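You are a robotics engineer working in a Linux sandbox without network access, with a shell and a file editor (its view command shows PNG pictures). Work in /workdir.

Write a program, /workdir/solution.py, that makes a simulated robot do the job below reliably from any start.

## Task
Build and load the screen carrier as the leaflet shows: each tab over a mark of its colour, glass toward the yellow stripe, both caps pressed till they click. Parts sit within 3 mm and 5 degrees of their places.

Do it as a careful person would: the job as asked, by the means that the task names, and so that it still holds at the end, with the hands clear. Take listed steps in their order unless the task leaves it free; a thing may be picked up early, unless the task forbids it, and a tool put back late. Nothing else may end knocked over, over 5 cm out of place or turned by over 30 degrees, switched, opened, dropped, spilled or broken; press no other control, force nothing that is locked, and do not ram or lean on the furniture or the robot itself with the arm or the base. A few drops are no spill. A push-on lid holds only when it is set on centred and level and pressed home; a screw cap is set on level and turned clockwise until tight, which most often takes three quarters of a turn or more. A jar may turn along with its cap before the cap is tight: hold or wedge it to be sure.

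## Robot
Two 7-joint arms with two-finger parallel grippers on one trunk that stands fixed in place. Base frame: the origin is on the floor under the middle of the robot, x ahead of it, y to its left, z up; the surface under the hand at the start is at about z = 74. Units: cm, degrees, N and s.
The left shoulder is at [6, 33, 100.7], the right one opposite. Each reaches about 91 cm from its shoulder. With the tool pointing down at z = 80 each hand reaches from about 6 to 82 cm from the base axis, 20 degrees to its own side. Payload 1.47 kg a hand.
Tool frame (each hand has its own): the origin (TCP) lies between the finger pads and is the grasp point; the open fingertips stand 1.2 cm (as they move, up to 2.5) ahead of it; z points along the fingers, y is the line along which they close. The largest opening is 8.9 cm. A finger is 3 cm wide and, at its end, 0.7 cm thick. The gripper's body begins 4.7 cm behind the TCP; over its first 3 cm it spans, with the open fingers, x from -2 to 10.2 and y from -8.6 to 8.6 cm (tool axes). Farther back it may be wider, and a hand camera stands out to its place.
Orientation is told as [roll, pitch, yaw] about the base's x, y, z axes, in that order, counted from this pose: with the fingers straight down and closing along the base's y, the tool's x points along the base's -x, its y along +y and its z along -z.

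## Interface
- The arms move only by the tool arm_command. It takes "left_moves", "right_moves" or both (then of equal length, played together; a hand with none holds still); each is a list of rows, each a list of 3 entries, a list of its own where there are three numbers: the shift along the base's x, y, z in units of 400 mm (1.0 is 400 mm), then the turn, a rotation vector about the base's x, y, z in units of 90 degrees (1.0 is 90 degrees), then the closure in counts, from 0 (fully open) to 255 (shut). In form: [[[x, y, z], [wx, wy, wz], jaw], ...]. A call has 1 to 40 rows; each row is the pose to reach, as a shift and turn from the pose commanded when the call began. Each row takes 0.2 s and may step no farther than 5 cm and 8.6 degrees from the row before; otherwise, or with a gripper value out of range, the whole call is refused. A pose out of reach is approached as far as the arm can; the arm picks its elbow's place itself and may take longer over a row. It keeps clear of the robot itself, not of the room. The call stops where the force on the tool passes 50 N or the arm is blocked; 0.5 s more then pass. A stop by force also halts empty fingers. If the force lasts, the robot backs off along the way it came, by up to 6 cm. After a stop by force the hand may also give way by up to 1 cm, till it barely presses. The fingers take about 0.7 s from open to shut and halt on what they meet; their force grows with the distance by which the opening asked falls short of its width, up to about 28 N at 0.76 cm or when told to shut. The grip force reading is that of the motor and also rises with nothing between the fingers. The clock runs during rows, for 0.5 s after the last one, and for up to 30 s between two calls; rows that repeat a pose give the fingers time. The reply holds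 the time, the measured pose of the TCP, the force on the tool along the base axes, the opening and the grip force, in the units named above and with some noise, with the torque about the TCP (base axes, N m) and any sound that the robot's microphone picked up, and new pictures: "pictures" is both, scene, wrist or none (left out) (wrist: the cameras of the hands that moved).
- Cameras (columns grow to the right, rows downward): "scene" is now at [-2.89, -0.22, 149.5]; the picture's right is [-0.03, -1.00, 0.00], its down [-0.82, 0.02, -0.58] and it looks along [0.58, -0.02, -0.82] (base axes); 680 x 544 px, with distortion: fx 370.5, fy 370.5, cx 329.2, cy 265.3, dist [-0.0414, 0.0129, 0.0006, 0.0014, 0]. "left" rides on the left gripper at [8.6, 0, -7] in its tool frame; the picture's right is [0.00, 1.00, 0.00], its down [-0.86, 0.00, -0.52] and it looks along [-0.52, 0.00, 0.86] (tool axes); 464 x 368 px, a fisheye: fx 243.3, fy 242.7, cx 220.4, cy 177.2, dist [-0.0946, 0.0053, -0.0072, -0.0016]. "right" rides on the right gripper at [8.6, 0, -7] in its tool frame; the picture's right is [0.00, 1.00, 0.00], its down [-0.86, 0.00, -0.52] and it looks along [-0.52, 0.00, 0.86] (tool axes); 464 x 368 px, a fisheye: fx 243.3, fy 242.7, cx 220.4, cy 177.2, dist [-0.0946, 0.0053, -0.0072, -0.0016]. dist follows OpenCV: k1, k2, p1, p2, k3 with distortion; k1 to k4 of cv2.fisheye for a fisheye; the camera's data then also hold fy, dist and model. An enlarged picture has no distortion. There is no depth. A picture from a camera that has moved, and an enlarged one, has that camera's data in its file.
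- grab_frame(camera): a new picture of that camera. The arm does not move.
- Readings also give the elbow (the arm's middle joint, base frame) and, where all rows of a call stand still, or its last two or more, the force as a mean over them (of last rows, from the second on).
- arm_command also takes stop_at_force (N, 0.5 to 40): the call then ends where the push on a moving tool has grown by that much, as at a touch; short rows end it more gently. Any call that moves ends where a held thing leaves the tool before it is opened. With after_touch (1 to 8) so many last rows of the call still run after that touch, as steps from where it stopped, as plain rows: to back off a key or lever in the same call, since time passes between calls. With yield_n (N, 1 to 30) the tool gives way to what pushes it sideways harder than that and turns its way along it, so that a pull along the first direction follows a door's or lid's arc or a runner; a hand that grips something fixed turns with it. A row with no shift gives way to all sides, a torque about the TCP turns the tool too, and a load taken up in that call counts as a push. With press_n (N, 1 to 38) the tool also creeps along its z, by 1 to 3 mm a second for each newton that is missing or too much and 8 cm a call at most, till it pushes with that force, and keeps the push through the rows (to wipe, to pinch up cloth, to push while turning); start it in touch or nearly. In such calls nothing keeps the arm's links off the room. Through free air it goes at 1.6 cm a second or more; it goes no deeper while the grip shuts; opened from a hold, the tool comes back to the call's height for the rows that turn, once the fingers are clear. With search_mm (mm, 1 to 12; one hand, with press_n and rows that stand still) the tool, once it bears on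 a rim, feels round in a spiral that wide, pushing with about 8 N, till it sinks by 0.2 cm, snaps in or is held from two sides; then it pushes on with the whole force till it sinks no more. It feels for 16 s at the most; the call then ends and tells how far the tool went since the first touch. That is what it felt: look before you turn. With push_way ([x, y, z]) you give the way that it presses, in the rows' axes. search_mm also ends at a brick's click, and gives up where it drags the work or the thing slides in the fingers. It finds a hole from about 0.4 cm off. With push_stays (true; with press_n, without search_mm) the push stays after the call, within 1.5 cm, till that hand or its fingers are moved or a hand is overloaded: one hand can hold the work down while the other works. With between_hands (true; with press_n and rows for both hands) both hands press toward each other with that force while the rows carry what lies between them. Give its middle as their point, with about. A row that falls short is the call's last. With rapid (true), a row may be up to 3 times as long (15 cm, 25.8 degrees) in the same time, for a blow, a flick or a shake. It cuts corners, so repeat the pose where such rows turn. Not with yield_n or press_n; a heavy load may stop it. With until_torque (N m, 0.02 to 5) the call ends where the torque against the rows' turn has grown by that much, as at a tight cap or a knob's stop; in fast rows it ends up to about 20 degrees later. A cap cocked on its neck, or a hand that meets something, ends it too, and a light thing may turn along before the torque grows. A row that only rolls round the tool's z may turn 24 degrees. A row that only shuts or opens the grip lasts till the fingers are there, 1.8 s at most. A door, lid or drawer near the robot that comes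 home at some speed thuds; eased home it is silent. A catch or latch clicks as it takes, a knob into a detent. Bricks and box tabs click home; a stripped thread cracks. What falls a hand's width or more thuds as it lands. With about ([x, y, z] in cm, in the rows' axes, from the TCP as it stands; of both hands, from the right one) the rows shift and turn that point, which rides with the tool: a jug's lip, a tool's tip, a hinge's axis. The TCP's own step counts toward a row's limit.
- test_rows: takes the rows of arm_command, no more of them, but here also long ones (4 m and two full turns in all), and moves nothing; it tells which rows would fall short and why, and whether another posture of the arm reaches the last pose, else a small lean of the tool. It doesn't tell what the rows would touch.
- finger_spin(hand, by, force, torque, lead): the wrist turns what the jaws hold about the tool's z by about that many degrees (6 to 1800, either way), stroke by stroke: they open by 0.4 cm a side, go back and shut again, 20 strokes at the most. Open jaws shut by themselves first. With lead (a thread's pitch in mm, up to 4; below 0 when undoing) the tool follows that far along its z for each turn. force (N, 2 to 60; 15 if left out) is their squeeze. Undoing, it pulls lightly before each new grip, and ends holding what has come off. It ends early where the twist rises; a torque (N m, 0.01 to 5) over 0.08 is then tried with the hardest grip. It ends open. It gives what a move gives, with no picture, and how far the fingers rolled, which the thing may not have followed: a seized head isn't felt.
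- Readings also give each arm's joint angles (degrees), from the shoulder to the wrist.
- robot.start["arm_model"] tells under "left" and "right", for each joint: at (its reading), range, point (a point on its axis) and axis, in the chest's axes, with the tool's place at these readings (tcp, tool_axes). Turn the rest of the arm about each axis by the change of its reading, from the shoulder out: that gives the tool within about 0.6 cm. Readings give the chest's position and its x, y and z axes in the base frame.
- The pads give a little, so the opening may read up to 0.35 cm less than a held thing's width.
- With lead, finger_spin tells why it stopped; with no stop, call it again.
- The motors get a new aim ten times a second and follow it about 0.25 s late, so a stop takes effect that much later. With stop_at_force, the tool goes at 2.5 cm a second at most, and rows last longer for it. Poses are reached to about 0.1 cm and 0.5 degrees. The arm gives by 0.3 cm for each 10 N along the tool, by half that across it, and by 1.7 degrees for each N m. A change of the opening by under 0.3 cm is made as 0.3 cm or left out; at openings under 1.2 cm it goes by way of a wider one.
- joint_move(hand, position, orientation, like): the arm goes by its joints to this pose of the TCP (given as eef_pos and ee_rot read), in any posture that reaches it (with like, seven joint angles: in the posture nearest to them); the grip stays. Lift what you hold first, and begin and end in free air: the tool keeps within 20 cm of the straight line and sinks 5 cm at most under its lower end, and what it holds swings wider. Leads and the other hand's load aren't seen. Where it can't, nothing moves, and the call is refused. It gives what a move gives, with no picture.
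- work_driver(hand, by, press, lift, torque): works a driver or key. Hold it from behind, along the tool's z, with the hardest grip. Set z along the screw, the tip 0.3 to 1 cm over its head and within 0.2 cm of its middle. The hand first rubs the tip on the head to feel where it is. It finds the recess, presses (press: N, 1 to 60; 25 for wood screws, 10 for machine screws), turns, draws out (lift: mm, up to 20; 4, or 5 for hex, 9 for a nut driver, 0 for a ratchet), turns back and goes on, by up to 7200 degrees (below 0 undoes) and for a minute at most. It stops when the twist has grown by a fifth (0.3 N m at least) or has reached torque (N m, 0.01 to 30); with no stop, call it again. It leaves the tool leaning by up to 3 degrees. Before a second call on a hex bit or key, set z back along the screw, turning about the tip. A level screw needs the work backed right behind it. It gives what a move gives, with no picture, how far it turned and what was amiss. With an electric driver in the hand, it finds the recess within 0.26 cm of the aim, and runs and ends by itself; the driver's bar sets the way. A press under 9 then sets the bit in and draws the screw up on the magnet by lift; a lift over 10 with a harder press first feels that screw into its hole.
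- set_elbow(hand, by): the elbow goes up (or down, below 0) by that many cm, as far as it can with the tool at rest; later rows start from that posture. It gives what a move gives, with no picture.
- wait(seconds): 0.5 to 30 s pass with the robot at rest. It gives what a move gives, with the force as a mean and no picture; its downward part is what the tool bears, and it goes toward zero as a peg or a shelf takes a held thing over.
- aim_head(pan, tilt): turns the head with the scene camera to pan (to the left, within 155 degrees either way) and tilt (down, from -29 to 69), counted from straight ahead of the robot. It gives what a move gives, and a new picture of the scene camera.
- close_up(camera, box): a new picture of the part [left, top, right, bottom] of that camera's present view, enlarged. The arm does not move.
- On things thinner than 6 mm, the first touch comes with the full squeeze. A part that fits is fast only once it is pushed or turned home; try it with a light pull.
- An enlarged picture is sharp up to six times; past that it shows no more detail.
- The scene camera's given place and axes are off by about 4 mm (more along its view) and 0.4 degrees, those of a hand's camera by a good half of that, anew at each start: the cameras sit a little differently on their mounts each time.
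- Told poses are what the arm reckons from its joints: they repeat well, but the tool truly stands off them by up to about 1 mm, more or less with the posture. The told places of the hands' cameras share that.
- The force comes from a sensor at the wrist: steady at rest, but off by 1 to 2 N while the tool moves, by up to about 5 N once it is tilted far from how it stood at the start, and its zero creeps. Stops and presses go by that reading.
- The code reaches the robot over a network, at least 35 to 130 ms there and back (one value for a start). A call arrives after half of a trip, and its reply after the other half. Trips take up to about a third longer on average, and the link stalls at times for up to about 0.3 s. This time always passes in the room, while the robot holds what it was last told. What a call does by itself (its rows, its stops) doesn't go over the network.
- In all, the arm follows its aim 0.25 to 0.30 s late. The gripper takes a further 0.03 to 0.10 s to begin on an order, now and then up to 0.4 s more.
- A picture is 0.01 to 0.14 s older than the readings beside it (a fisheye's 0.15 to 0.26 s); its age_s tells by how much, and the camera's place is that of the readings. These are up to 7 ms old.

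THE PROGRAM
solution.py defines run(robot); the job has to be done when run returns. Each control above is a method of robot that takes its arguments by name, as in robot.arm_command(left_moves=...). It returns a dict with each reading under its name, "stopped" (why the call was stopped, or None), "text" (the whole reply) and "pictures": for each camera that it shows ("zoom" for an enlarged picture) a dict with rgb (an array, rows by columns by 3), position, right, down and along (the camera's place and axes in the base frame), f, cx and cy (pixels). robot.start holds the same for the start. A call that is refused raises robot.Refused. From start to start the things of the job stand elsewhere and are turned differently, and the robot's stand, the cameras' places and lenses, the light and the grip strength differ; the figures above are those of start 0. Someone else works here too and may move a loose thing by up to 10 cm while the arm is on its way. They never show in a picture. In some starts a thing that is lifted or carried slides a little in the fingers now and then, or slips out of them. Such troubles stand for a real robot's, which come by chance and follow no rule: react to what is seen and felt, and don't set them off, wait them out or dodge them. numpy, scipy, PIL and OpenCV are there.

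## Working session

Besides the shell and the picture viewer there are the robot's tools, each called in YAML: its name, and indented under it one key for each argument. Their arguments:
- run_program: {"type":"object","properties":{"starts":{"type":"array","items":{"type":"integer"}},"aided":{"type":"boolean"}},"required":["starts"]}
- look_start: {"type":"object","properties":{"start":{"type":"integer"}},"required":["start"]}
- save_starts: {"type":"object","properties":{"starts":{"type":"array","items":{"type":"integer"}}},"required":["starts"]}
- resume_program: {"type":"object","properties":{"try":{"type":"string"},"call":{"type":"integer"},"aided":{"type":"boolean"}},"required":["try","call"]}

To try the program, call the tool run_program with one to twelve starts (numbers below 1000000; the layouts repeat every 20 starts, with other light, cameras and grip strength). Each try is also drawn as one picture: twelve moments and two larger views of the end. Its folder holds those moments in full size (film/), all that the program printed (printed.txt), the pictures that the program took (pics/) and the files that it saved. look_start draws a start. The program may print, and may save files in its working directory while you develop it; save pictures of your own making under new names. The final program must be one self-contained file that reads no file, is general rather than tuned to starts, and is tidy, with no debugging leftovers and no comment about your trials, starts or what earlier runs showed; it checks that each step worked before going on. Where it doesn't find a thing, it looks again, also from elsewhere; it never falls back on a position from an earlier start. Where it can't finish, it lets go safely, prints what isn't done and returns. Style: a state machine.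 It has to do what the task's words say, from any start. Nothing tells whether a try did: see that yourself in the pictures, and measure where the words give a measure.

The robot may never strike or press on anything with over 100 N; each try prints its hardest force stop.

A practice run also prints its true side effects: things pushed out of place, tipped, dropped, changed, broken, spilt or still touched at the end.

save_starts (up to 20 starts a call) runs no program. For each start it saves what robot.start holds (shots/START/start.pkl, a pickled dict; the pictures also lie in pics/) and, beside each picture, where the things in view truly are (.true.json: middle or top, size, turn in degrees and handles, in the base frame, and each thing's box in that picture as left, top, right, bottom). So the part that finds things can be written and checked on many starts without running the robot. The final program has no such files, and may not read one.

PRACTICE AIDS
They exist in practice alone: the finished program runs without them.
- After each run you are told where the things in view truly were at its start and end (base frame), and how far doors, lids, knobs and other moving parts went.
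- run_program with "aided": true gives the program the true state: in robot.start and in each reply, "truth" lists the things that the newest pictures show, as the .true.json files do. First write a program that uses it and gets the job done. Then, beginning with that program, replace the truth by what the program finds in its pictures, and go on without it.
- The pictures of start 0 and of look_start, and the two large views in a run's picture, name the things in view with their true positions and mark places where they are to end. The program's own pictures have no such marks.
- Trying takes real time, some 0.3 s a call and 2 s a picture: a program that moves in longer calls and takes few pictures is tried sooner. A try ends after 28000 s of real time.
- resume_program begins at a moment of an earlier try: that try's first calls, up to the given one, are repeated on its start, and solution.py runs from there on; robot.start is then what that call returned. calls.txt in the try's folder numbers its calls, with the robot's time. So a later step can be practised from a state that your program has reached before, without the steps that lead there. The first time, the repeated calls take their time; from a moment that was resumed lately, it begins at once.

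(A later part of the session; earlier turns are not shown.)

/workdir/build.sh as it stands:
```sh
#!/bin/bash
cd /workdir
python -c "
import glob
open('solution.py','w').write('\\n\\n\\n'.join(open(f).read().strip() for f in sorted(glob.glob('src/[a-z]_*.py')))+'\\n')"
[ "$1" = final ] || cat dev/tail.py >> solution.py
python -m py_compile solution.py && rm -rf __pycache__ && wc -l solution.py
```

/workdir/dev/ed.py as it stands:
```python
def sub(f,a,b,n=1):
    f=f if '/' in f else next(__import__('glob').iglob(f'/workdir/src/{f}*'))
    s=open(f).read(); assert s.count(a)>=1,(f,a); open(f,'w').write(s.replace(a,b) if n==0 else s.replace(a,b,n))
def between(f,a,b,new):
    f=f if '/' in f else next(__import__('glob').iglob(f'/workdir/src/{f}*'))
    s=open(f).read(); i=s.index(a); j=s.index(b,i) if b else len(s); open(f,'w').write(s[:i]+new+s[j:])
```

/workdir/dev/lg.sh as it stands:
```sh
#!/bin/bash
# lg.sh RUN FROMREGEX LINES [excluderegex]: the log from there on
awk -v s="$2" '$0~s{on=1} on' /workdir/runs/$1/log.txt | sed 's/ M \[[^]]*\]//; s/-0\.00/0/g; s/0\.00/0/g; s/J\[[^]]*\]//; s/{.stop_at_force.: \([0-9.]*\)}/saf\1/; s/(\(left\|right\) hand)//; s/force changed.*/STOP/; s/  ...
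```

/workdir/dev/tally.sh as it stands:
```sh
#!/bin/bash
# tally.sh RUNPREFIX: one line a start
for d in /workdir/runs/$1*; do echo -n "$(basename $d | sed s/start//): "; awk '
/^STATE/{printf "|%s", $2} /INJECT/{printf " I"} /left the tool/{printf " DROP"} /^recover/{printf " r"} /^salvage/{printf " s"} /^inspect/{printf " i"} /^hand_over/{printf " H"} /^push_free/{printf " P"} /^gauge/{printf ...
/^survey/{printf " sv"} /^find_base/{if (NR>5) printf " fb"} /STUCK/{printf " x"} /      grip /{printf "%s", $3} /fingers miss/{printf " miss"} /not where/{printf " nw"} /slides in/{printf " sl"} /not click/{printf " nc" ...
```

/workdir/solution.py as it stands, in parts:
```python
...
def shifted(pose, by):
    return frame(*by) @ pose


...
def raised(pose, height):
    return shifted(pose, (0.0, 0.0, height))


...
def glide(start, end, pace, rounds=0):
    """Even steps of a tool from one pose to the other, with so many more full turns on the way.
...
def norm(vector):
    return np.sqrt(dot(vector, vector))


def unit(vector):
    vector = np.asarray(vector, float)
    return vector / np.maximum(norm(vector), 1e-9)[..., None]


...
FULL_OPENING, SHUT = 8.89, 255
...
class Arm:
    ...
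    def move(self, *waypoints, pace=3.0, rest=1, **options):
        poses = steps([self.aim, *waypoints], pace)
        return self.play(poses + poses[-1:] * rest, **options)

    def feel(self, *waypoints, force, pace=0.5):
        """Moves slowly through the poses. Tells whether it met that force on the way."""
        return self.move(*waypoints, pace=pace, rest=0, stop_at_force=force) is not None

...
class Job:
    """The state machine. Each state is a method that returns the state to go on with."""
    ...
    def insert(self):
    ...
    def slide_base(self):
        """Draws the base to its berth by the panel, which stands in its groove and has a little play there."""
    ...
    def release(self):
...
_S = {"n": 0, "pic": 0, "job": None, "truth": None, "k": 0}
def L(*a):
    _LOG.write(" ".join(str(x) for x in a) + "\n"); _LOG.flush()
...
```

```bash
cd /workdir && for s in 1048 1050 1051 1052 1054 1056; do echo "== $s"; grep -B2 -A1 '^slide_base' runs/063_start$s/log.txt | grep "#" | cut -c1-210; done; dev/lg.sh 063_start1056 '^STATE 1 ' 70 | cut -c1-130
```

```text
== 1048
    #53 t104 l n11 [68.23 9.27 81.08] [-0.1 0.2 171.6] F [-1.7 1.1 6.4] M [0.10 0.54 0.01] o 1.07 J[24 49 -5 72 4 60 10]  {'stop_at_force': 10.0}  
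    #54 t107 l n20 [65.58 9.74 81.32] [0.0 0.5 172.4] F [-0.7 0.5 -1.9] M [0.03 0.22 0.31] o 1.11 J[27 42 -7 82 6 55 11]  {'stop_at_force': 10.0} row 10 (left hand): force changed by as much as was asked; the c
    #74 t139 l n11 [63.58 -6.83 80.52] [0.0 0.0 -7.0] F [-2.6 1.0 4.3] M [0.02 -0.39 0.08] o 1.07 J[24 61 21 53 -20 69 -144]  {'stop_at_force': 10.0}  
    #75 t142 l n15 [58.29 -6.07 80.64] [-0.1 -0.2 -7.6] F [3.8 -0.1 0.4] M [0.03 0.03 -0.39] o 1.11 J[21 48 23 77 -20 59 -140]  {'stop_at_force': 10.0}  
== 1050
    #62 t122 l n11 [67.83 10.89 80.49] [-0.1 0.0 -172.7] F [-2.7 1.0 5.9] M [0.10 0.00 0.02] o 1.06 J[21 47 -2 75 2 58 26]  {'stop_at_force': 10.0}  
    #63 t125 l n24 [66.31 10.85 80.66] [0.1 0.1 -172.1] F [-1.6 0.0 -0.9] M [0.09 0.17 0.30] o 1.1 J[22 44 -2 81 2 55 27]  {'stop_at_force': 10.0} row 8 (left hand): force changed by as much as was asked; the c
    #81 t154 l n11 [64.24 -6.36 80.52] [-0.2 -2.3 8.8] F [-1.4 1.2 4.5] M [0.01 0.45 -0.08] o 1.06 J[22 60 24 56 -24 66 -127]  {'stop_at_force': 10.0}  
    #82 t159 l n21 [55.97 -7.27 80.71] [-0.2 -2.9 8.4] F [3.8 1.7 0.9] M [0.07 -0.04 -0.38] o 1.1 J[20 45 26 84 -25 55 -118]  {'stop_at_force': 10.0}  
== 1051
    #63 t126 l n11 [63.74 3.66 80.55] [0.1 0.2 -164.3] F [-1.6 1.1 5.0] M [0.05 0.20 0.02] o 1.08 J[35 45 -11 79 10 56 37]  {'stop_at_force': 10.0}  
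    #64 t129 l n16 [62.25 3.90 80.74] [0.2 0.6 -163.7] F [-1.3 1.2 -1.3] M [0.11 0.12 0.21] o 1.12 J[36 42 -12 85 9 54 38]  {'stop_at_force': 10.0} row 8 (left hand): force changed by as much as was asked; the 
    #113 t260 l n11 [65.76 -12.43 81.96] [0.1 27.0 -163.1] F [0.9 0.1 4.2] M [-0.07 0.40 0.00] o 1.08 J[59 62 -31 59 4 49 62]  {'stop_at_force': 10.0}  
    #114 t263 l n13 [61.35 -12.04 82.19] [0.2 27.9 -163.7] F [5.0 0.3 1.1] M [0.04 -0.15 -0.37] o 1.12 J[67 54 -33 76 1 42 64]  {'stop_at_force': 10.0}  
== 1052
    #59 t118 l n11 [57.19 12.79 80.50] [-0.2 0.1 -99.0] F [-1.6 0.8 5.3] M [-0.11 0.10 -0.04] o 1.09 J[43 30 -24 108 16 46 92]  {'stop_at_force': 10.0}  
    #60 t121 l n18 [54.20 12.21 80.69] [0.1 0.3 -98.5] F [-2.5 0.3 -0.1] M [-0.06 0.13 0.21] o 1.12 J[46 25 -24 115 14 43 95]  {'stop_at_force': 10.0} row 11 (left hand): force changed by as much as was asked; 
    #77 t149 l n11 [70.67 9.81 80.50] [0.2 0.1 81.8] F [-4.3 0.4 5.1] M [-0.06 0.19 -0.04] o 1.09 J[17 55 5 61 -4 64 -77]  {'stop_at_force': 10.0}  
    #78 t152 l n11 [67.32 9.17 80.73] [-0.5 -0.1 81.8] F [3.6 1.5 -0.5] M [0.01 -0.16 -0.10] o 1.12 J[19 46 3 76 -3 57 -75]  {'stop_at_force': 10.0}  
== 1054
    #53 t103 l n12 [65.14 6.09 80.51] [-0.1 0.0 -174.6] F [-0.2 0.5 -0.6] M [-0.02 0.02 0.01] o 1.07 J[32 46 -10 78 8 57 25]  {'stop_at_force': 10.0} row 12 (left hand): force changed by as much as was asked; t
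    #54 t105 l n19 [63.64 5.99 80.64] [-0.1 0.1 -174.2] F [-2.8 1.3 -0.4] M [0.03 0.12 0.19] o 1.12 J[33 43 -10 83 8 55 26]  {'stop_at_force': 10.0} row 7 (left hand): force changed by as much as was asked; the
    #73 t136 l n11 [60.93 -11.06 80.42] [0.0 0.1 6.4] F [-2.2 1.7 4.6] M [0.05 0.15 -0.04] o 1.07 J[30 62 20 50 -18 70 -128]  {'stop_at_force': 10.0}  
    #74 t140 l n17 [54.55 -11.46 80.57] [0.1 -0.3 5.9] F [3.3 1.6 0.7] M [0.04 -0.04 -0.40] o 1.12 J[28 49 21 74 -19 60 -122]  {'stop_at_force': 10.0}  
== 1056
    #53 t107 l n11 [69.41 1.64 80.68] [0.1 10.0 -176.8] F [-1.1 0.2 -0.2] M [0.09 -0.17 0.05] o 1.09 J[35 52 -11 70 4 50 29]  {'stop_at_force': 10.0} row 11 (left hand): force changed by as much as was asked; t
    #54 t109 l n27 [67.66 1.71 81.02] [0.2 10.4 -176.1] F [-2.4 0.0 -1.5] M [0.03 0.08 0.03] o 1.12 J[36 48 -12 77 4 47 31]  {'stop_at_force': 10.0} row 7 (left hand): force changed by as much as was asked; the
    #87 t194 r n11 [67.04 -15.03 82.06] [0.3 0.5 -175.5] F [-2.5 0.3 5.2] M [-0.03 0.38 0.01] o 1.09 J[27 42 -15 83 11 56 6]  {'stop_at_force': 10.0}  
    #88 t200 r n25 [56.83 -15.85 82.31] [0.1 1.0 -176.4] F [3.3 0.6 0.7] M [-0.05 -0.15 -0.39] o 1.12 J[33 23 -16 113 8 44 10]  {'stop_at_force': 10.0}  
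STATE 1 call 58
choose side panel step 1
 plan right 156.8 [4.5 0.0 -0.7 180.0 0.0 0.0] [4.5 0.0 -0.7 180.0 0.0 0.0]
recover side panel step 1
 #59 l n13 [65.89 20.87 97.59] [12.9 -6.7 -166.0] F [0.7 -0.8 0.2] o 8.87 
 #61 l n12 [53.61 21.67 96.48] [15.1 0.5 -105.1] F [-0.3 0.0 -0.1] o 8.87 
 #63 l n22 [55.63 16.88 97.42] [-4.5 12.2 88.2] F [0.3 -0.2 -0.1] o 8.87 
 #64 l n9 [56.22 15.57 97.60] [-13.0 -6.5 45.3] F [-0.4 0.0 -0.1] o 8.87 
 #66 l n12 [67.11 13.97 98.35] [-7.7 -12.2 105.4] F [-1.3 -0.7 0.0] o 8.87 
 locate case1 sup 0.70 of 807 at [62.1 17.4 81.1 171.5 0.0 -1.6] None
!! AGAIN the side panel cannot be taken up again
salvage side panel step 1
 grip right c3.9 span 1.1 ov 0.0 tip [-2.3 -0.3 -1.2] dir [0.0 -0.4 -0.9] at [64.20 16.39 81.63] [0.1 0.4 -0.9]
 #68 l n22 [36.11 57.21 102.25] [-0.1 0.7 -139.3] F [0.0 -0.5 0.2] o 8.87 
 #69 r n22 [57.67 -1.51 91.83] [13.4 14.0 -53.8] F [0.0 -0.2 0.1] o 2.99 
 #70 r n9 [63.88 14.26 86.17] [24.8 -0.1 -8.7] F [-0.2 -0.5 0.4] o 2.99 
 #71 r n13 [64.25 16.40 81.54] [24.8 -0.1 -8.7] F [-0.1 -0.4 0.2] o 2.99 saf3.5 
 #72 r n2 [64.22 16.22 81.57] [24.2 -0.1 -8.8] F [0.4 -2.7 0.3] o 1.73 
 shove ways [0 0 5] [-2 2 4] [0 1 2] [1 1 2]
 #73 r n10 [64.18 16.38 86.69] [24.8 -0.1 -8.7] F [0.0 -0.3 -1.0] o 1.12 saf7.0 
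 #74 r n6 [64.17 16.36 89.60] [24.8 -0.1 -8.7] F [-0.2 -0.3 -1.0] o 1.12 saf7.0 
inspect side panel step 1
 #75 r n16 [61.01 -9.92 106.03] [-0.5 -0.1 -90.1] F [-0.2 0.3 -1.4] o 1.12 
 #78 r n22 [60.99 -9.95 106.01] [-0.2 -0.1 105.5] F [-0.2 0.0 -1.4] o 1.12 
 #79 r n5 [61.00 -9.96 106.07] [-0.3 -0.2 90.3] F [-0.2 0.3 -1.4] o 1.12 
 hand1 0.81/240 0.78/128 0.71/243 0.85/128 moved [0.2 -0.0 0.1 -0.2 0.9 0.7]
 hand2 0.69/136 0.26/218 0.76/121 0.32/215 moved [-0.2 0.0 0.3 0.1 0.4 0.2]
 in hand [-2.4 0.0 0.9 180.0 0.5 0.0] truth None None -> align
align side panel step 1
 #82 r n18 [67.10 -15.03 86.39] [-0.2 0.5 -175.6] F [-0.1 0.4 -1.5] o 1.09 
 #83 r n6 [67.11 -15.00 83.92] [-0.2 0.4 -175.6] F [-0.1 0.3 -1.5] o 1.09 saf4.5 
 load moved [0.02 0.02 0.03 -0.02 -0.03 0] 
 fit19 pic84 group sup 1.00 of 169 moved [0.12 0.03 0 -0.11 0 0] at [68.73 -6.53 74.00 -175.48] 
insert side panel step 1
 #85 r n2 [66.84 -15.11 84.31] [-0.4 -1.8 -175.6] F [-0.2 0.2 -1.5] o 1.09 
 #86 r n1 [66.83 -15.09 84.26] [0.1 -1.9 -175.6] F [-0.1 0.3 -1.4] o 1.09 
 #87 r n11 [67.04 -15.03 82.06] [0.3 0.5 -175.5] F [-2.5 0.3 5.2] o 1.09 saf10.0 
 short ok
slide_base side panel step 1
 #88 r n25 [56.83 -15.85 82.31] [0.1 1.0 -176.4] F [3.3 0.6 0.7] o 1.12 saf10.0 
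release side panel step 1
 #89 r n2 [56.86 -15.88 82.35] [0.6 0.4 -175.4] F [-0.4 0.3 0.0] o 2.04 
 #90 r n5 [56.83 -15.92 86.60] [0.6 0.5 -175.4] F [-0.3 0.4 -0.3] o 2.04 
check side panel step 1
 #91 r n3 [56.78 -15.91 89.57] [0.5 0.6 -175.4] F [-0.2 0.1 -0.2] o 8.87 
 fit20 pic92 group sup 0.97 of 230 moved [-0.34 0.04 0 -1.54 0 0] at [58.86 -7.36 74.00 -177.02] 
 panel sup 0.97 of 110 off [-0.06 0] 
 fit21 pic92 side panel sup 0.98 of 109 moved [0.03 0 0.08 0 0.03 0] at [59.27 -15.70 81.21 3.03] 
secure side panel step 1
STATE 2 call 92
choose cross rail step 2
 #93 r n20 [36.01 -57.03 102.04] [0.1 0.0 140.0] F [-0.2 0.4 -0.3] o 8.87 
 plan left 0.2 [-1.0 0.0 0.3 -0.0 0.0 0.0] [1.0 0.0 0.3 180.0 0.0 0.0]
find_part cross rail step 2
 #95 l n22 [62.48 14.12 89.41] [-0.1 0.6 170.5] F [0.2 -0.3 0.2] o 8.87 
 fit22 pic96 cross rail sup 0.94 of 64 moved [-0.27 -0.24 0 0.20 0 0] at [62.01 17.00 78.00 171.20] 
!! AGAIN the cross rail is not where it was seen
choose cross rail step 2
 plan left 0.2 [-1.0 0.0 0.3 -0.0 0.0 0.0] [1.0 0.0 0.3 180.0 0.0 0.0]
find_part cross rail step 2
 #97 l n5 [63.08 17.06 89.41] [-0.1 0.6 171.7] F [-0.3 -0.4 -0.1] o 8.87 
 fit23 pic98 cross rail sup 0.95 of 64 moved [0.21 -0.06 0 -1.01 0 0] at [62.01 16.98 78.00 171.19] 
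grasp cross rail step 2
 #99 l n2 [63.08 17.06 89.41] [-0.1 0.6 171.7] F [0.0 -0.5 -0.3] o 2.21 
 #100 l n5 [63.12 17.03 81.76] [-0.1 0.6 171.7] F [-0.2 -0.5 -0.3] o 2.21 
 #101 l n1 [63.03 16.82 81.44] [0.0 0.1 171.2] F [-0.3 -0.1 0.1] o 2.21 
 #102 l n7 [63.03 16.84 78.30] [0.0 0.1 171.2] F [-0.3 -0.5 0.2] o 2.21 saf6.0 
 #103 l n2 [63.03 16.82 78.31] [0.0 0.1 171.2] F [-0.2 -0.9 0.6] o 0.82 
 #104 l n3 [62.99 16.86 80.25] [0.0 0.2 171.2] F [-0.1 -0.6 -0.6] o 0.82 
align cross rail step 2
```

```bash
cd /workdir && cat > dev/x_pull.py <<'EOF'

def run(robot):
    job = Job(robot); _S["job"] = job
    arm = job.arms["left"]; arm.aim = arm.pose; arm.jaw = SHUT
    start = arm.pose
    arm.move(raised(start, 0.15))
    way = unit((-7.97, -0.73, 0))
    for k in range(1, 14):
        arm.move(raised(shifted(start, 0.5 * k * way), 0.15), rest=2)
EOF
./build.sh >/dev/null; cat dev/x_pull.py >> solution.py
```

```text
(no output)
```

resume_program:
  try: "063_start1054"
  call: 53

```text
start 1054: the program ran to its end; ended at 120 s after 14 calls; force stops 0; side effects: carrier wall is still touched; picture: runs/064_start1054/film.png
truly, at the start (base frame, cm): carrier base middle [65.8, -2.2, 74.8], turned -85.0 degrees; ribbed side panel middle [66.2, 27.2, 77.8], turned -91.0 degrees; notched cross rail middle [66.0, 19.9, 77.3], turned -1.0 degrees; ribbed side panel middle [66.1, 23.4, 77.8], turned -91.0 degrees; notched cross rail middle [65.9, 16.1, 77.3], turned -1.0 degrees; keeper bar middle [59.9, 43.4, 74.5], turned -98.0 degrees; green-tabbed screen middle [68.2, -26.8, 78.9], turned -83.0 degrees; green-tabbed screen middle [59.6, -27.9, 78.9], turned -83.0 degrees; green-tabbed screen middle [74.0, -26.2, 78.9], turned 97.0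 degrees; purple-tabbed screen middle [56.7, -28.2, 79.0], turned -83.0 degrees; purple-tabbed screen middle [65.3, -27.2, 79.0], turned 97.0 degrees; red-tabbed screen middle [62.5, -27.5, 79.1], turned -83.0 degrees; red-tabbed screen middle [71.1, -26.5, 79.1], turned -83.0 degrees; locking cap middle [64.8, -44.7, 74.8], turned -76.0 degrees; locking cap middle [55.7, -42.3, 74.8], turned 50.0 degrees
truly, at the end (base frame, cm): carrier base middle [60.0, -2.6, 74.8], turned -83.0 degrees; ribbed side panel middle [58.9, 5.6, 78.2], turned -83.0 degrees; notched cross rail middle [66.0, 19.9, 77.3], turned -1.0 degrees; ribbed side panel middle [66.1, 23.4, 77.8], turned -91.0 degrees; notched cross rail middle [65.9, 16.1, 77.3], turned -1.0 degrees; keeper bar middle [59.9, 43.4, 74.5], turned -98.0 degrees; green-tabbed screen middle [68.2, -26.8, 78.9], turned -83.0 degrees; green-tabbed screen middle [59.6, -27.9, 78.9], turned -83.0 degrees; green-tabbed screen middle [74.0, -26.2, 78.9], turned 97.0 degrees; purple-tabbed screen middle [56.7, -28.2, 79.0], turned -83.0 degrees; purple-tabbed screen middle [65.3, -27.2, 79.0], turned 97.0 degrees; red-tabbed screen middle [62.5, -27.5, 79.1], turned -83.0 degrees; red-tabbed screen middle [71.1, -26.5, 79.1], turned -83.0 degrees; locking cap middle [64.8, -44.7, 74.8], turned -76.0 degrees; locking cap middle [55.7, -42.3, 74.8], turned 50.0 degrees; slotted panel holder middle [66.1, 21.8, 74.7], turned -91.0 degrees
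```

```bash
cd /workdir && cut -c1-130 runs/064*/log.txt
```

```text
drops []
    #1 t104 l n2 [65.12 6.09 80.64] [-0.1 -0.1 -174.6] F [0.5 0.1 -1.4] M [-0.02 0.08 0.00] o 1.07     
    #2 t105 l n3 [64.78 6.15 80.76] [0.0 0.3 -174.4] F [3.5 0.2 -1.3] M [-0.02 -0.09 0.03] o 1.07     
    #3 t107 l n3 [64.36 6.15 80.79] [0.1 0.5 -174.1] F [4.8 0.3 -0.1] M [-0.02 0.00 0.22] o 1.12     
    #4 t108 l n3 [63.83 6.11 80.76] [0.0 0.6 -174.0] F [4.5 0.7 -1.1] M [0.00 -0.13 0.29] o 1.12     
    #5 t109 l n3 [63.37 6.06 80.80] [0.1 0.5 -173.9] F [4.9 0.2 -1.2] M [-0.06 -0.13 0.33] o 1.12     
    #6 t110 l n3 [62.89 6.03 80.80] [0.0 0.6 -173.9] F [4.6 0.7 -1.4] M [-0.04 -0.22 0.35] o 1.12     
    #7 t112 l n3 [62.40 5.99 80.83] [0.1 0.5 -173.8] F [4.8 0.3 -0.9] M [-0.02 -0.14 0.33] o 1.12     
    #8 t113 l n3 [61.88 5.95 80.75] [0.0 0.6 -173.8] F [4.3 1.0 -0.7] M [-0.05 -0.05 0.35] o 1.12     
    #9 t114 l n3 [61.35 5.87 80.77] [0.0 0.5 -173.9] F [4.2 0.7 -0.9] M [-0.01 -0.11 0.32] o 1.12     
    #10 t115 l n3 [60.90 5.83 80.76] [0.0 0.6 -173.8] F [4.5 0.8 -0.6] M [0.00 -0.12 0.37] o 1.12     
    #11 t117 l n3 [60.34 5.77 80.79] [0.0 0.6 -173.8] F [4.0 0.8 -0.7] M [-0.02 -0.15 0.35] o 1.12     
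    #12 t118 l n3 [59.90 5.73 80.84] [0.0 0.5 -173.8] F [4.7 0.9 -0.7] M [-0.05 -0.08 0.37] o 1.12     
    #13 t119 l n3 [59.44 5.70 80.79] [0.0 0.7 -173.7] F [4.6 0.7 -0.6] M [0.00 -0.24 0.42] o 1.12     
    #14 t120 l n3 [58.85 5.64 80.79] [0.0 0.5 -173.8] F [3.7 0.7 -1.2] M [-0.01 -0.16 0.36] o 1.12     
```

```bash
cd /workdir && cat > dev/x_pull.py <<'EOF'

def run(robot):
    job = Job(robot); _S["job"] = job
    arm = job.arms["left"]; arm.aim = arm.pose; arm.jaw = SHUT
    start = arm.pose
    arm.move(raised(start, 0.1))
    way = unit((-7.97, -0.73, 0))
    for force in (10, 10, 14, 18, 25):
        arm.feel(raised(shifted(start, 8 * way), 0.1), force=force, pace=0.5)
        L("text", job.link.readings["stopped"])
        arm.feel(raised(start, 0.1), force=force, pace=0.5)
        L("text", job.link.readings["stopped"])
EOF
./build.sh >/dev/null; cat dev/x_pull.py >> solution.py
```

```text
(no output)
```

resume_program:
  try: "063_start1054"
  call: 53

```text
start 1054: the program ran to its end; ended at 131 s after 11 calls; force stops 0; side effects: carrier wall is still touched; picture: runs/065_start1054/film.png
truly, at the start (base frame, cm): carrier base middle [65.8, -2.2, 74.8], turned -85.0 degrees; ribbed side panel middle [66.2, 27.2, 77.8], turned -91.0 degrees; notched cross rail middle [66.0, 19.9, 77.3], turned -1.0 degrees; ribbed side panel middle [66.1, 23.4, 77.8], turned -91.0 degrees; notched cross rail middle [65.9, 16.1, 77.3], turned -1.0 degrees; keeper bar middle [59.9, 43.4, 74.5], turned -98.0 degrees; green-tabbed screen middle [68.2, -26.8, 78.9], turned -83.0 degrees; green-tabbed screen middle [59.6, -27.9, 78.9], turned -83.0 degrees; green-tabbed screen middle [74.0, -26.2, 78.9], turned 97.0 degrees; purple-tabbed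 screen middle [56.7, -28.2, 79.0], turned -83.0 degrees; purple-tabbed screen middle [65.3, -27.2, 79.0], turned 97.0 degrees; red-tabbed screen middle [62.5, -27.5, 79.1], turned -83.0 degrees; red-tabbed screen middle [71.1, -26.5, 79.1], turned -83.0 degrees; locking cap middle [64.8, -44.7, 74.8], turned -76.0 degrees; locking cap middle [55.7, -42.3, 74.8], turned 50.0 degrees
truly, at the end (base frame, cm): carrier base middle [59.9, -2.4, 74.8], turned -81.0 degrees; ribbed side panel middle [65.4, 6.8, 79.2], turned -82.0 degrees; notched cross rail middle [66.0, 19.9, 77.3], turned -1.0 degrees; ribbed side panel middle [66.1, 23.4, 77.8], turned -91.0 degrees; notched cross rail middle [65.9, 16.1, 77.3], turned -1.0 degrees; keeper bar middle [59.9, 43.4, 74.5], turned -98.0 degrees; green-tabbed screen middle [68.2, -26.8, 78.9], turned -83.0 degrees; green-tabbed screen middle [59.6, -27.9, 78.9], turned -83.0 degrees; green-tabbed screen middle [74.0, -26.2, 78.9], turned 97.0 degrees; purple-tabbed screen middle [56.7, -28.2, 79.0], turned -83.0 degrees; purple-tabbed screen middle [65.3, -27.2, 79.0], turned 97.0 degrees; red-tabbed screen middle [62.5, -27.5, 79.1], turned -83.0 degrees; red-tabbed screen middle [71.1, -26.5, 79.1], turned -83.0 degrees; locking cap middle [64.8, -44.7, 74.8], turned -76.0 degrees; locking cap middle [55.7, -42.3, 74.8], turned 50.0 degrees; slotted panel holder middle [66.1, 21.8, 74.7], turned -91.0 degrees
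```

```bash
cd /workdir && sed 's/J\[[^]]*\]//' runs/065*/log.txt | cut -c1-220
```

```text
drops []
    #1 t104 l n2 [65.10 6.11 80.54] [-0.1 -0.1 -174.6] F [0.5 0.1 -1.2] M [-0.02 0.10 0.00] o 1.07     
    #2 t106 l n16 [62.90 6.11 80.70] [0.2 0.5 -173.5] F [-3.6 0.5 -0.8] M [0.00 0.23 0.15] o 1.12   {'stop_at_force': 10} row 7 (left hand): force changed by as much as was asked; the commande 
text stopped in row 7 (left hand): the force on the tool changed by as much as was asked; the commanded pose now lies on the row's line, as far along as the tool got
    #3 t108 l n5 [65.05 6.17 80.78] [0.3 0.3 -174.4] F [-4.2 0.1 -0.6] M [-0.08 0.28 -0.31] o 1.12   {'stop_at_force': 10}  
text None
    #4 t110 l n16 [63.26 6.38 81.12] [0.5 2.0 -172.9] F [0.3 0.7 -1.7] M [-0.03 0.06 0.05] o 1.12   {'stop_at_force': 10} row 7 (left hand): force changed by as much as was asked; the commande 
text stopped in row 7 (left hand): the force on the tool changed by as much as was asked; the commanded pose now lies on the row's line, as far along as the tool got
    #5 t111 l n4 [65.06 6.58 81.16] [0.3 2.0 -172.8] F [-1.1 2.5 -1.0] M [0.15 0.05 0.09] o 1.12   {'stop_at_force': 10}  
text None
    #6 t114 l n16 [61.44 6.18 81.50] [0.8 3.0 -172.0] F [-0.5 0.9 -2.0] M [0.05 0.11 0.17] o 1.12   {'stop_at_force': 14} row 10 (left hand): force changed by as much as was asked; the command 
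text stopped in row 10 (left hand): the force on the tool changed by as much as was asked; the commanded pose now lies on the row's line, as far along as the tool got
    #7 t116 l n8 [65.11 6.62 81.52] [0.7 3.1 -172.1] F [-1.9 3.0 -0.9] M [0.09 0.10 0.07] o 1.12   {'stop_at_force': 14}  
text None
    #8 t120 l n16 [58.70 6.06 81.77] [1.3 4.1 -170.8] F [-1.2 0.9 -2.3] M [-0.04 0.08 0.23] o 1.12   {'stop_at_force': 18} row 16 (left hand): force changed by as much as was asked; the command 
text stopped in row 16 (left hand): the force on the tool changed by as much as was asked; the commanded pose now lies on the row's line, as far along as the tool got
    #9 t123 l n13 [65.15 6.82 81.85] [0.7 3.9 -171.6] F [-1.9 3.6 -0.6] M [0.16 0.19 -0.08] o 1.07   {'stop_at_force': 18}  
text None
    #10 t127 l n16 [57.46 6.01 82.13] [1.5 4.7 -171.0] F [5.0 0.3 0.3] M [-0.11 -0.11 0.13] o 1.12   {'stop_at_force': 25}  
text None
    #11 t131 l n16 [65.15 6.84 81.85] [0.8 4.0 -171.6] F [-1.3 3.4 -1.1] M [0.18 0.13 -0.13] o 1.07   {'stop_at_force': 25}  
text None
```

```bash
cd /workdir && cat > /tmp/e.py <<'EOF'
import sys; sys.path.insert(0,'/workdir/dev')
from ed import *
between('g_job','    def slide_base(self):','    def release(self):','''    def slide_base(self):
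        """Draws the base to its berth by the panel in its groove; step by step, for a steady pull jams it."""
        arm, bench, start = self.arm, self.bench, self.arm.pose
        slide = (self.berth - bench.base)[:3, 3]
        with suppress(Dropped):
            for pose in glide(start, shifted(start, slide + 0.3 * unit(slide)), 0.5):
                if arm.move(raised(pose, 0.1), rest=0) or norm(arm.force) > 14.0:
                    break
        moved = (arm.pose - start)[:3, 3] * (1, 1, 0) - 0.15 * unit(slide)
        arm.move(shifted(start, moved))
        bench.base, self.way = shifted(bench.base, moved), [shifted(pose, moved) for pose in self.way]
        return self.release

''')
EOF
python /tmp/e.py && awk 'length>120{print FILENAME": "FNR}' src/*.py; ./build.sh; echo "STOP_AFTER = 2" >> solution.py
```

```text
2785 solution.py
```

run_program:
  starts: [1068,1072,1076]

```text
start 1068: the program ran to its end; ended at 193 s after 112 calls; force stops 0; side effects: none; picture: runs/066_start1068/film.png
truly, at the start (base frame, cm): carrier base middle [67.1, 1.0, 74.8], turned -99.0 degrees; ribbed side panel middle [65.3, 30.8, 77.8], turned -105.0 degrees; notched cross rail middle [63.5, 23.8, 77.3], turned -15.0 degrees; ribbed side panel middle [64.4, 27.1, 77.8], turned -105.0 degrees; notched cross rail middle [62.5, 20.1, 77.3], turned -15.0 degrees; keeper bar middle [67.8, 45.4, 74.5], turned 67.0 degrees; green-tabbed screen middle [69.6, -23.1, 78.9], turned -84.0 degrees; green-tabbed screen middle [60.9, -23.9, 78.9], turned -84.0 degrees; green-tabbed screen middle [75.3, -22.5, 78.9], turned 96.0 degrees; purple-tabbed screen middle [58.0, -24.2, 79.0], turned -84.0 degrees; purple-tabbed screen middle [66.7, -23.4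, 79.0], turned 96.0 degrees; red-tabbed screen middle [63.8, -23.7, 79.1], turned -84.0 degrees; red-tabbed screen middle [72.5, -22.8, 79.1], turned -84.0 degrees; locking cap middle [61.4, -41.5, 74.8], turned 20.0 degrees; locking cap middle [50.4, -22.5, 74.8], turned -123.0 degrees; slotted screen holder middle [66.7, -23.4, 75.1], turned -84.0 degrees
truly, at the end (base frame, cm): carrier base middle [59.7, 2.3, 74.8], turned -97.0 degrees; ribbed side panel middle [60.7, 10.5, 77.9], turned -97.0 degrees; notched cross rail middle [63.5, 23.8, 77.3], turned -15.0 degrees; ribbed side panel middle [58.8, -5.7, 77.9], turned 83.0 degrees; notched cross rail middle [62.5, 20.1, 77.3], turned -15.0 degrees; keeper bar middle [67.8, 45.4, 74.5], turned 67.0 degrees; green-tabbed screen middle [69.6, -23.1, 78.9], turned -84.0 degrees; green-tabbed screen middle [60.9, -23.9, 78.9], turned -84.0 degrees; green-tabbed screen middle [75.3, -22.5, 78.9], turned 96.0 degrees; purple-tabbed screen middle [58.0, -24.2, 79.0], turned -84.0 degrees; purple-tabbed screen middle [66.7, -23.4, 79.0], turned 96.0 degrees; red-tabbed screen middle [63.8, -23.7, 79.1], turned -84.0 degrees; red-tabbed screen middle [72.5, -22.8, 79.1], turned -84.0 degrees; locking cap middle [61.4, -41.5, 74.8], turned 20.0 degrees; locking cap middle [50.4, -22.5, 74.8], turned -123.0 degrees; slotted screen holder middle [66.7, -23.4, 75.1], turned -84.0 degrees

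start 1072: the program ran to its end; ended at 168 s after 99 calls; force stops 0; side effects: none; picture: runs/066_start1072/film.png
truly, at the start (base frame, cm): carrier base middle [65.4, 11.5, 74.8], turned 171.0 degrees; ribbed side panel middle [71.5, 41.5, 77.8], turned -92.0 degrees; notched cross rail middle [71.3, 34.2, 77.3], turned -2.0 degrees; ribbed side panel middle [71.4, 37.7, 77.8], turned -92.0 degrees; notched cross rail middle [71.2, 30.4, 77.3], turned -2.0 degrees; keeper bar middle [66.1, 56.9, 74.5], turned -31.0 degrees; green-tabbed screen middle [72.0, -15.6, 78.9], turned -99.0 degrees; green-tabbed screen middle [63.4, -14.2, 78.9], turned -99.0 degrees; green-tabbed screen middle [77.7, -16.5, 78.9], turned 81.0 degrees; purple-tabbed screen middle [60.5, -13.7, 79.0], turned -99.0 degrees; purple-tabbed screen middle [69.1, -15.1, 79.0], turned 81.0 degrees; red-tabbed screen middle [66.2, -14.7, 79.1], turned -99.0 degrees; red-tabbed screen middle [74.8, -16.0, 79.1], turned -99.0 degrees; locking cap middle [87.5, -15.6, 74.8], turned 68.0 degrees; locking cap middle [66.2, -29.4, 74.8], turned 106.0 degrees; slotted screen holder middle [69.1, -15.1, 75.1], turned -99.0 degrees
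truly, at the end (base frame, cm): carrier base middle [58.7, 10.3, 74.8], turned 172.0 degrees; ribbed side panel middle [50.6, 11.4, 77.9], turned -8.0 degrees; notched cross rail middle [71.3, 34.2, 77.3], turned -2.0 degrees; ribbed side panel middle [66.7, 9.2, 77.9], turned 172.0 degrees; notched cross rail middle [71.2, 30.4, 77.3], turned -2.0 degrees; keeper bar middle [66.1, 56.9, 74.5], turned -31.0 degrees; green-tabbed screen middle [68.7, -15.1, 78.9], turned -99.0 degrees; green-tabbed screen middle [59.8, -13.6, 78.9], turned -99.0 degrees; green-tabbed screen middle [74.4, -16.0, 78.9], turned 81.0 degrees; purple-tabbed screen middle [56.9, -13.1, 79.0], turned -99.0 degrees; purple-tabbed screen middle [65.5, -14.5, 79.0], turned 81.0 degrees; red-tabbed screen middle [62.6, -14.0, 79.1], turned -99.0 degrees; red-tabbed screen middle [71.5, -15.5, 79.1], turned -99.0 degrees; locking cap middle [87.5, -15.6, 74.8], turned 68.0 degrees; locking cap middle [66.2, -29.4, 74.8], turned 106.0 degrees; slotted screen holder middle [65.8, -14.6, 75.1], turned -99.0 degrees

start 1076: the program ran to its end; ended at 150 s after 97 calls; force stops 0; side effects: none; picture: runs/066_start1076/film.png
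truly, at the start (base frame, cm): carrier base middle [70.3, -6.6, 74.8], turned 93.0 degrees; ribbed side panel middle [62.5, 21.1, 77.8], turned -99.0 degrees; notched cross rail middle [61.4, 13.9, 77.3], turned -9.0 degrees; ribbed side panel middle [61.9, 17.3, 77.8], turned -99.0 degrees; notched cross rail middle [60.8, 10.1, 77.3], turned -9.0 degrees; keeper bar middle [73.6, 29.6, 74.5], turned 89.0 degrees; green-tabbed screen middle [64.0, -29.5, 78.9], turned -86.0 degrees; green-tabbed screen middle [55.3, -30.1, 78.9], turned -86.0 degrees; green-tabbed screen middle [69.7, -29.1, 78.9], turned 94.0 degrees; purple-tabbed screen middle [52.4, -30.3, 79.0], turned -86.0 degrees; purple-tabbed screen middle [61.1, -29.7, 79.0], turned 94.0 degrees; red-tabbed screen middle [58.2, -29.9, 79.1], turned -86.0 degrees; red-tabbed screen middle [66.9, -29.3, 79.1], turned -86.0 degrees; locking cap middle [70.9, -44.6, 74.8], turned 162.0 degrees; locking cap middle [91.6, -39.2, 74.8], turned 37.0 degrees; slotted panel holder middle [61.7, 15.8, 74.7], turned -99.0 degrees
truly, at the end (base frame, cm): carrier base middle [58.8, -7.1, 74.8], turned 95.0 degrees; ribbed side panel middle [59.6, -15.1, 77.9], turned 95.0 degrees; notched cross rail middle [61.4, 13.9, 77.3], turned -9.0 degrees; ribbed side panel middle [58.1, 0.9, 77.9], turned -85.0 degrees; notched cross rail middle [60.8, 10.1, 77.3], turned -9.0 degrees; keeper bar middle [73.6, 29.6, 74.5], turned 89.0 degrees; green-tabbed screen middle [64.0, -29.5, 78.9], turned -86.0 degrees; green-tabbed screen middle [55.3, -30.1, 78.9], turned -86.0 degrees; green-tabbed screen middle [69.7, -29.1, 78.9], turned 94.0 degrees; purple-tabbed screen middle [52.4, -30.3, 79.0], turned -86.0 degrees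; purple-tabbed screen middle [61.1, -29.7, 79.0], turned 94.0 degrees; red-tabbed screen middle [58.2, -29.9, 79.1], turned -86.0 degrees; red-tabbed screen middle [66.9, -29.3, 79.1], turned -86.0 degrees; locking cap middle [70.9, -44.6, 74.8], turned 162.0 degrees; locking cap middle [91.6, -39.2, 74.8], turned 37.0 degrees; slotted screen holder middle [61.1, -29.7, 75.1], turned -86.0 degrees
```

```bash
cd /workdir && dev/tally.sh 066; for s in 1068 1072 1076; do echo "== $s"; grep -h " slide \[" runs/066_start$s/log.txt; awk '/^slide_base/{on=1} /^STATE/{on=0} on' runs/066_start$s/log.txt | sed 's/ M \[[^]]*\]//; s/J\[[^]]*\]//; s/  */ /g' | awk '!/ n1 /||NR%3==0' | cut -c1-130; done
```

```text
066_1068: |0 sl i|1 nw sl i|2
066_1072: |2
066_1076: |2
== 1068
      slide [-7.91 1.18 0.00] drag [-0.00 -0.00 -0.00]
slide_base side panel step 0
 #63 t121 l n1 [67.85 9.35 81.92] [0.2 0.8 171.9] F [5.4 -1.2 -0.5] o 1.12 
 #66 t123 l n1 [66.36 9.58 81.88] [0.0 0.7 172.2] F [4.2 -0.6 -1.3] o 1.12 
 #69 t125 l n1 [64.96 9.87 81.84] [0.1 0.7 172.2] F [4.9 -0.9 -0.5] o 1.12 
 #72 t128 l n1 [63.49 10.14 81.87] [0.1 0.6 172.3] F [4.6 -0.6 -0.2] o 1.12 
 #75 t130 l n1 [62.15 10.33 81.92] [0.1 0.7 172.3] F [5.1 -1.0 -0.5] o 1.12 
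 #78 t132 l n1 [60.66 10.55 81.92] [0.2 0.7 172.2] F [5.4 -1.1 -0.1] o 1.12 
 #79 t133 l n2 [60.77 10.55 81.70] [0.2 -0.5 172.2] F [-0.6 -1.1 0.5] o 1.12 
release side panel step 0
 #80 t134 l n2 [60.82 10.59 81.73] [0.1 0.1 171.6] F [0.2 0.1 -0.5] o 2.04 
 #81 t136 l n5 [60.83 10.59 85.94] [0.1 0.0 171.6] F [0.1 -0.2 -0.3] o 2.04 
check side panel step 0
 #82 t137 l n4 [60.79 10.60 89.23] [0.1 0.2 171.6] F [0.1 -0.5 -0.7] o 8.88 
 fit17 pic83 group sup 0.96 of 277 moved [0.30 -0.01 0.00 1.40 0.00 0.00] at [59.71 2.32 74.00 -7.12] 
 panel sup 1.00 of 120 off [0.07 0.13] 
 fit18 pic83 side panel sup 0.99 of 120 moved [-0.02 0.00 0.07 -0.01 -0.19 0.00] at [60.69 10.48 81.20 172.71] 
secure side panel step 0
== 1072
      slide [-6.87 -1.36 0.00] drag [-4.14 0.73 -0.00]
slide_base side panel step 0
 #64 t125 l n1 [56.36 12.58 80.92] [0.6 0.3 -98.7] F [3.5 0.6 0.1] o 1.08 
 #67 t127 l n1 [54.97 12.32 80.89] [0.6 0.3 -98.6] F [3.9 0.6 -0.3] o 1.12 
 #70 t130 l n1 [53.54 12.03 80.83] [0.6 0.3 -98.5] F [4.4 0.9 -0.3] o 1.12 
 #73 t132 l n1 [52.11 11.73 80.86] [0.6 0.3 -98.5] F [4.1 0.9 -0.5] o 1.12 
 #76 t134 l n1 [50.72 11.47 80.87] [0.5 0.2 -98.5] F [4.1 1.0 0.4] o 1.12 
 #78 t136 l n2 [50.39 11.37 80.76] [-0.1 0.0 -98.7] F [-0.1 2.7 1.8] o 1.12 
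release side panel step 0
 #79 t137 l n2 [50.39 11.28 80.75] [-0.1 0.0 -99.2] F [-0.4 0.0 0.1] o 2.03 
 #80 t139 l n5 [50.43 11.30 84.99] [-0.1 -0.1 -99.2] F [0.1 0.0 0.4] o 2.03 
check side panel step 0
 #81 t140 l n4 [50.37 11.32 89.21] [-0.1 0.0 -98.8] F [-0.3 -0.2 0.1] o 8.87 
 fit19 pic82 group sup 1.00 of 281 moved [-0.08 -0.06 0.00 0.64 0.00 0.00] at [58.69 10.19 74.00 -98.35] 
 panel sup 0.99 of 120 off [0.10 0.18] 
 fit20 pic82 side panel sup 0.99 of 120 moved [-0.01 -0.00 0.05 -0.01 0.03 0.00] at [50.59 11.30 81.18 -98.52] 
secure side panel step 0
== 1076
      slide [-11.98 -0.69 0.00] drag [0.00 0.00 0.00]
slide_base side panel step 0
 #52 t99 l n1 [68.56 1.70 80.81] [0.1 10.6 -176.1] F [3.6 -1.1 -0.8] o 1.12 
 #55 t101 l n1 [67.18 1.75 80.81] [0.0 10.6 -175.9] F [4.7 -0.1 -0.4] o 1.12 
 #58 t103 l n1 [65.67 1.64 80.87] [0.0 10.6 -175.9] F [4.0 0.1 -0.6] o 1.12 
 #61 t106 l n1 [64.18 1.55 80.82] [0.0 10.5 -175.9] F [4.4 -0.1 -0.2] o 1.12 
 #64 t108 l n1 [62.73 1.48 80.87] [0.0 10.6 -175.9] F [4.5 -0.3 -0.9] o 1.12 
 #67 t110 l n1 [61.32 1.40 80.88] [0.0 10.6 -175.8] F [4.9 0.7 0.1] o 1.12 
 #70 t113 l n1 [59.78 1.26 80.85] [0.0 10.6 -175.8] F [4.3 0.5 0.0] o 1.12 
 #73 t115 l n1 [58.41 1.18 80.88] [0.1 10.6 -175.8] F [5.2 0.2 0.1] o 1.12 
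 #76 t118 l n2 [57.53 1.09 80.73] [-0.2 9.8 -175.9] F [-1.4 0.3 2.0] o 1.12 
release side panel step 0
 #77 t119 l n2 [57.58 1.04 80.73] [-0.1 10.3 -176.9] F [0.1 -0.1 0.3] o 2.04 
 #78 t120 l n5 [57.62 1.00 84.98] [0.0 10.3 -176.8] F [0.1 0.0 0.2] o 2.04 
check side panel step 0
 #79 t122 l n4 [57.57 1.08 89.16] [0.2 10.3 -176.9] F [0.1 -0.2 0.5] o 8.88 
 fit17 pic80 group sup 0.98 of 285 moved [-0.32 -0.04 0.00 1.70 0.00 0.00] at [58.83 -7.04 74.00 -175.06] 
 panel sup 0.96 of 120 off [0.05 0.60] 
 fit18 pic80 side panel sup 0.95 of 120 moved [-0.02 0.00 0.05 -0.01 -0.18 -0.00] at [58.13 0.68 81.18 -175.21] 
secure side panel step 0
```

```bash
cd /workdir && ls runs/063_start1056/film; sed -n '68,97p' runs/063_start1056/calls.txt | tr '\n' ';'; python dev/pic.py 063_start1056 67,76,80,96 2 560
```

```text
00_0s.png
01_18s.png
02_38s.png
03_59s.png
04_77s.png
05_95s.png
06_120s.png
07_159s.png
08_182s.png
09_215s.png
10_258s.png
11_289s.png
68 150.8 s arm_command;69 156.5 s arm_command;70 159.0 s arm_command;71 162.2 s arm_command;72 163.5 s arm_command;73 166.5 s arm_command;74 168.3 s arm_command;75 172.2 s arm_command;76 173.3 s aim_head;77 173.5 s close_up;78 178.8 s arm_command;79 180.5 s arm_command;80 181.6 s aim_head;81 181.8 s close_up;82 187.6 s arm_command;83 189.5 s arm_command;84 189.6 s grab_frame;85 190.8 s arm_command;86 191.6 s arm_command;87 194.5 s arm_command;88 200.2 s arm_command;89 201.2 s arm_command;90 202.9 s arm_command;91 204.2 s arm_command;92 204.3 s grab_frame;93 209.1 s arm_command;94 210.3 s set_elbow;95 215.3 s arm_command;96 215.4 s grab_frame;97 217.3 s arm_command;
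```

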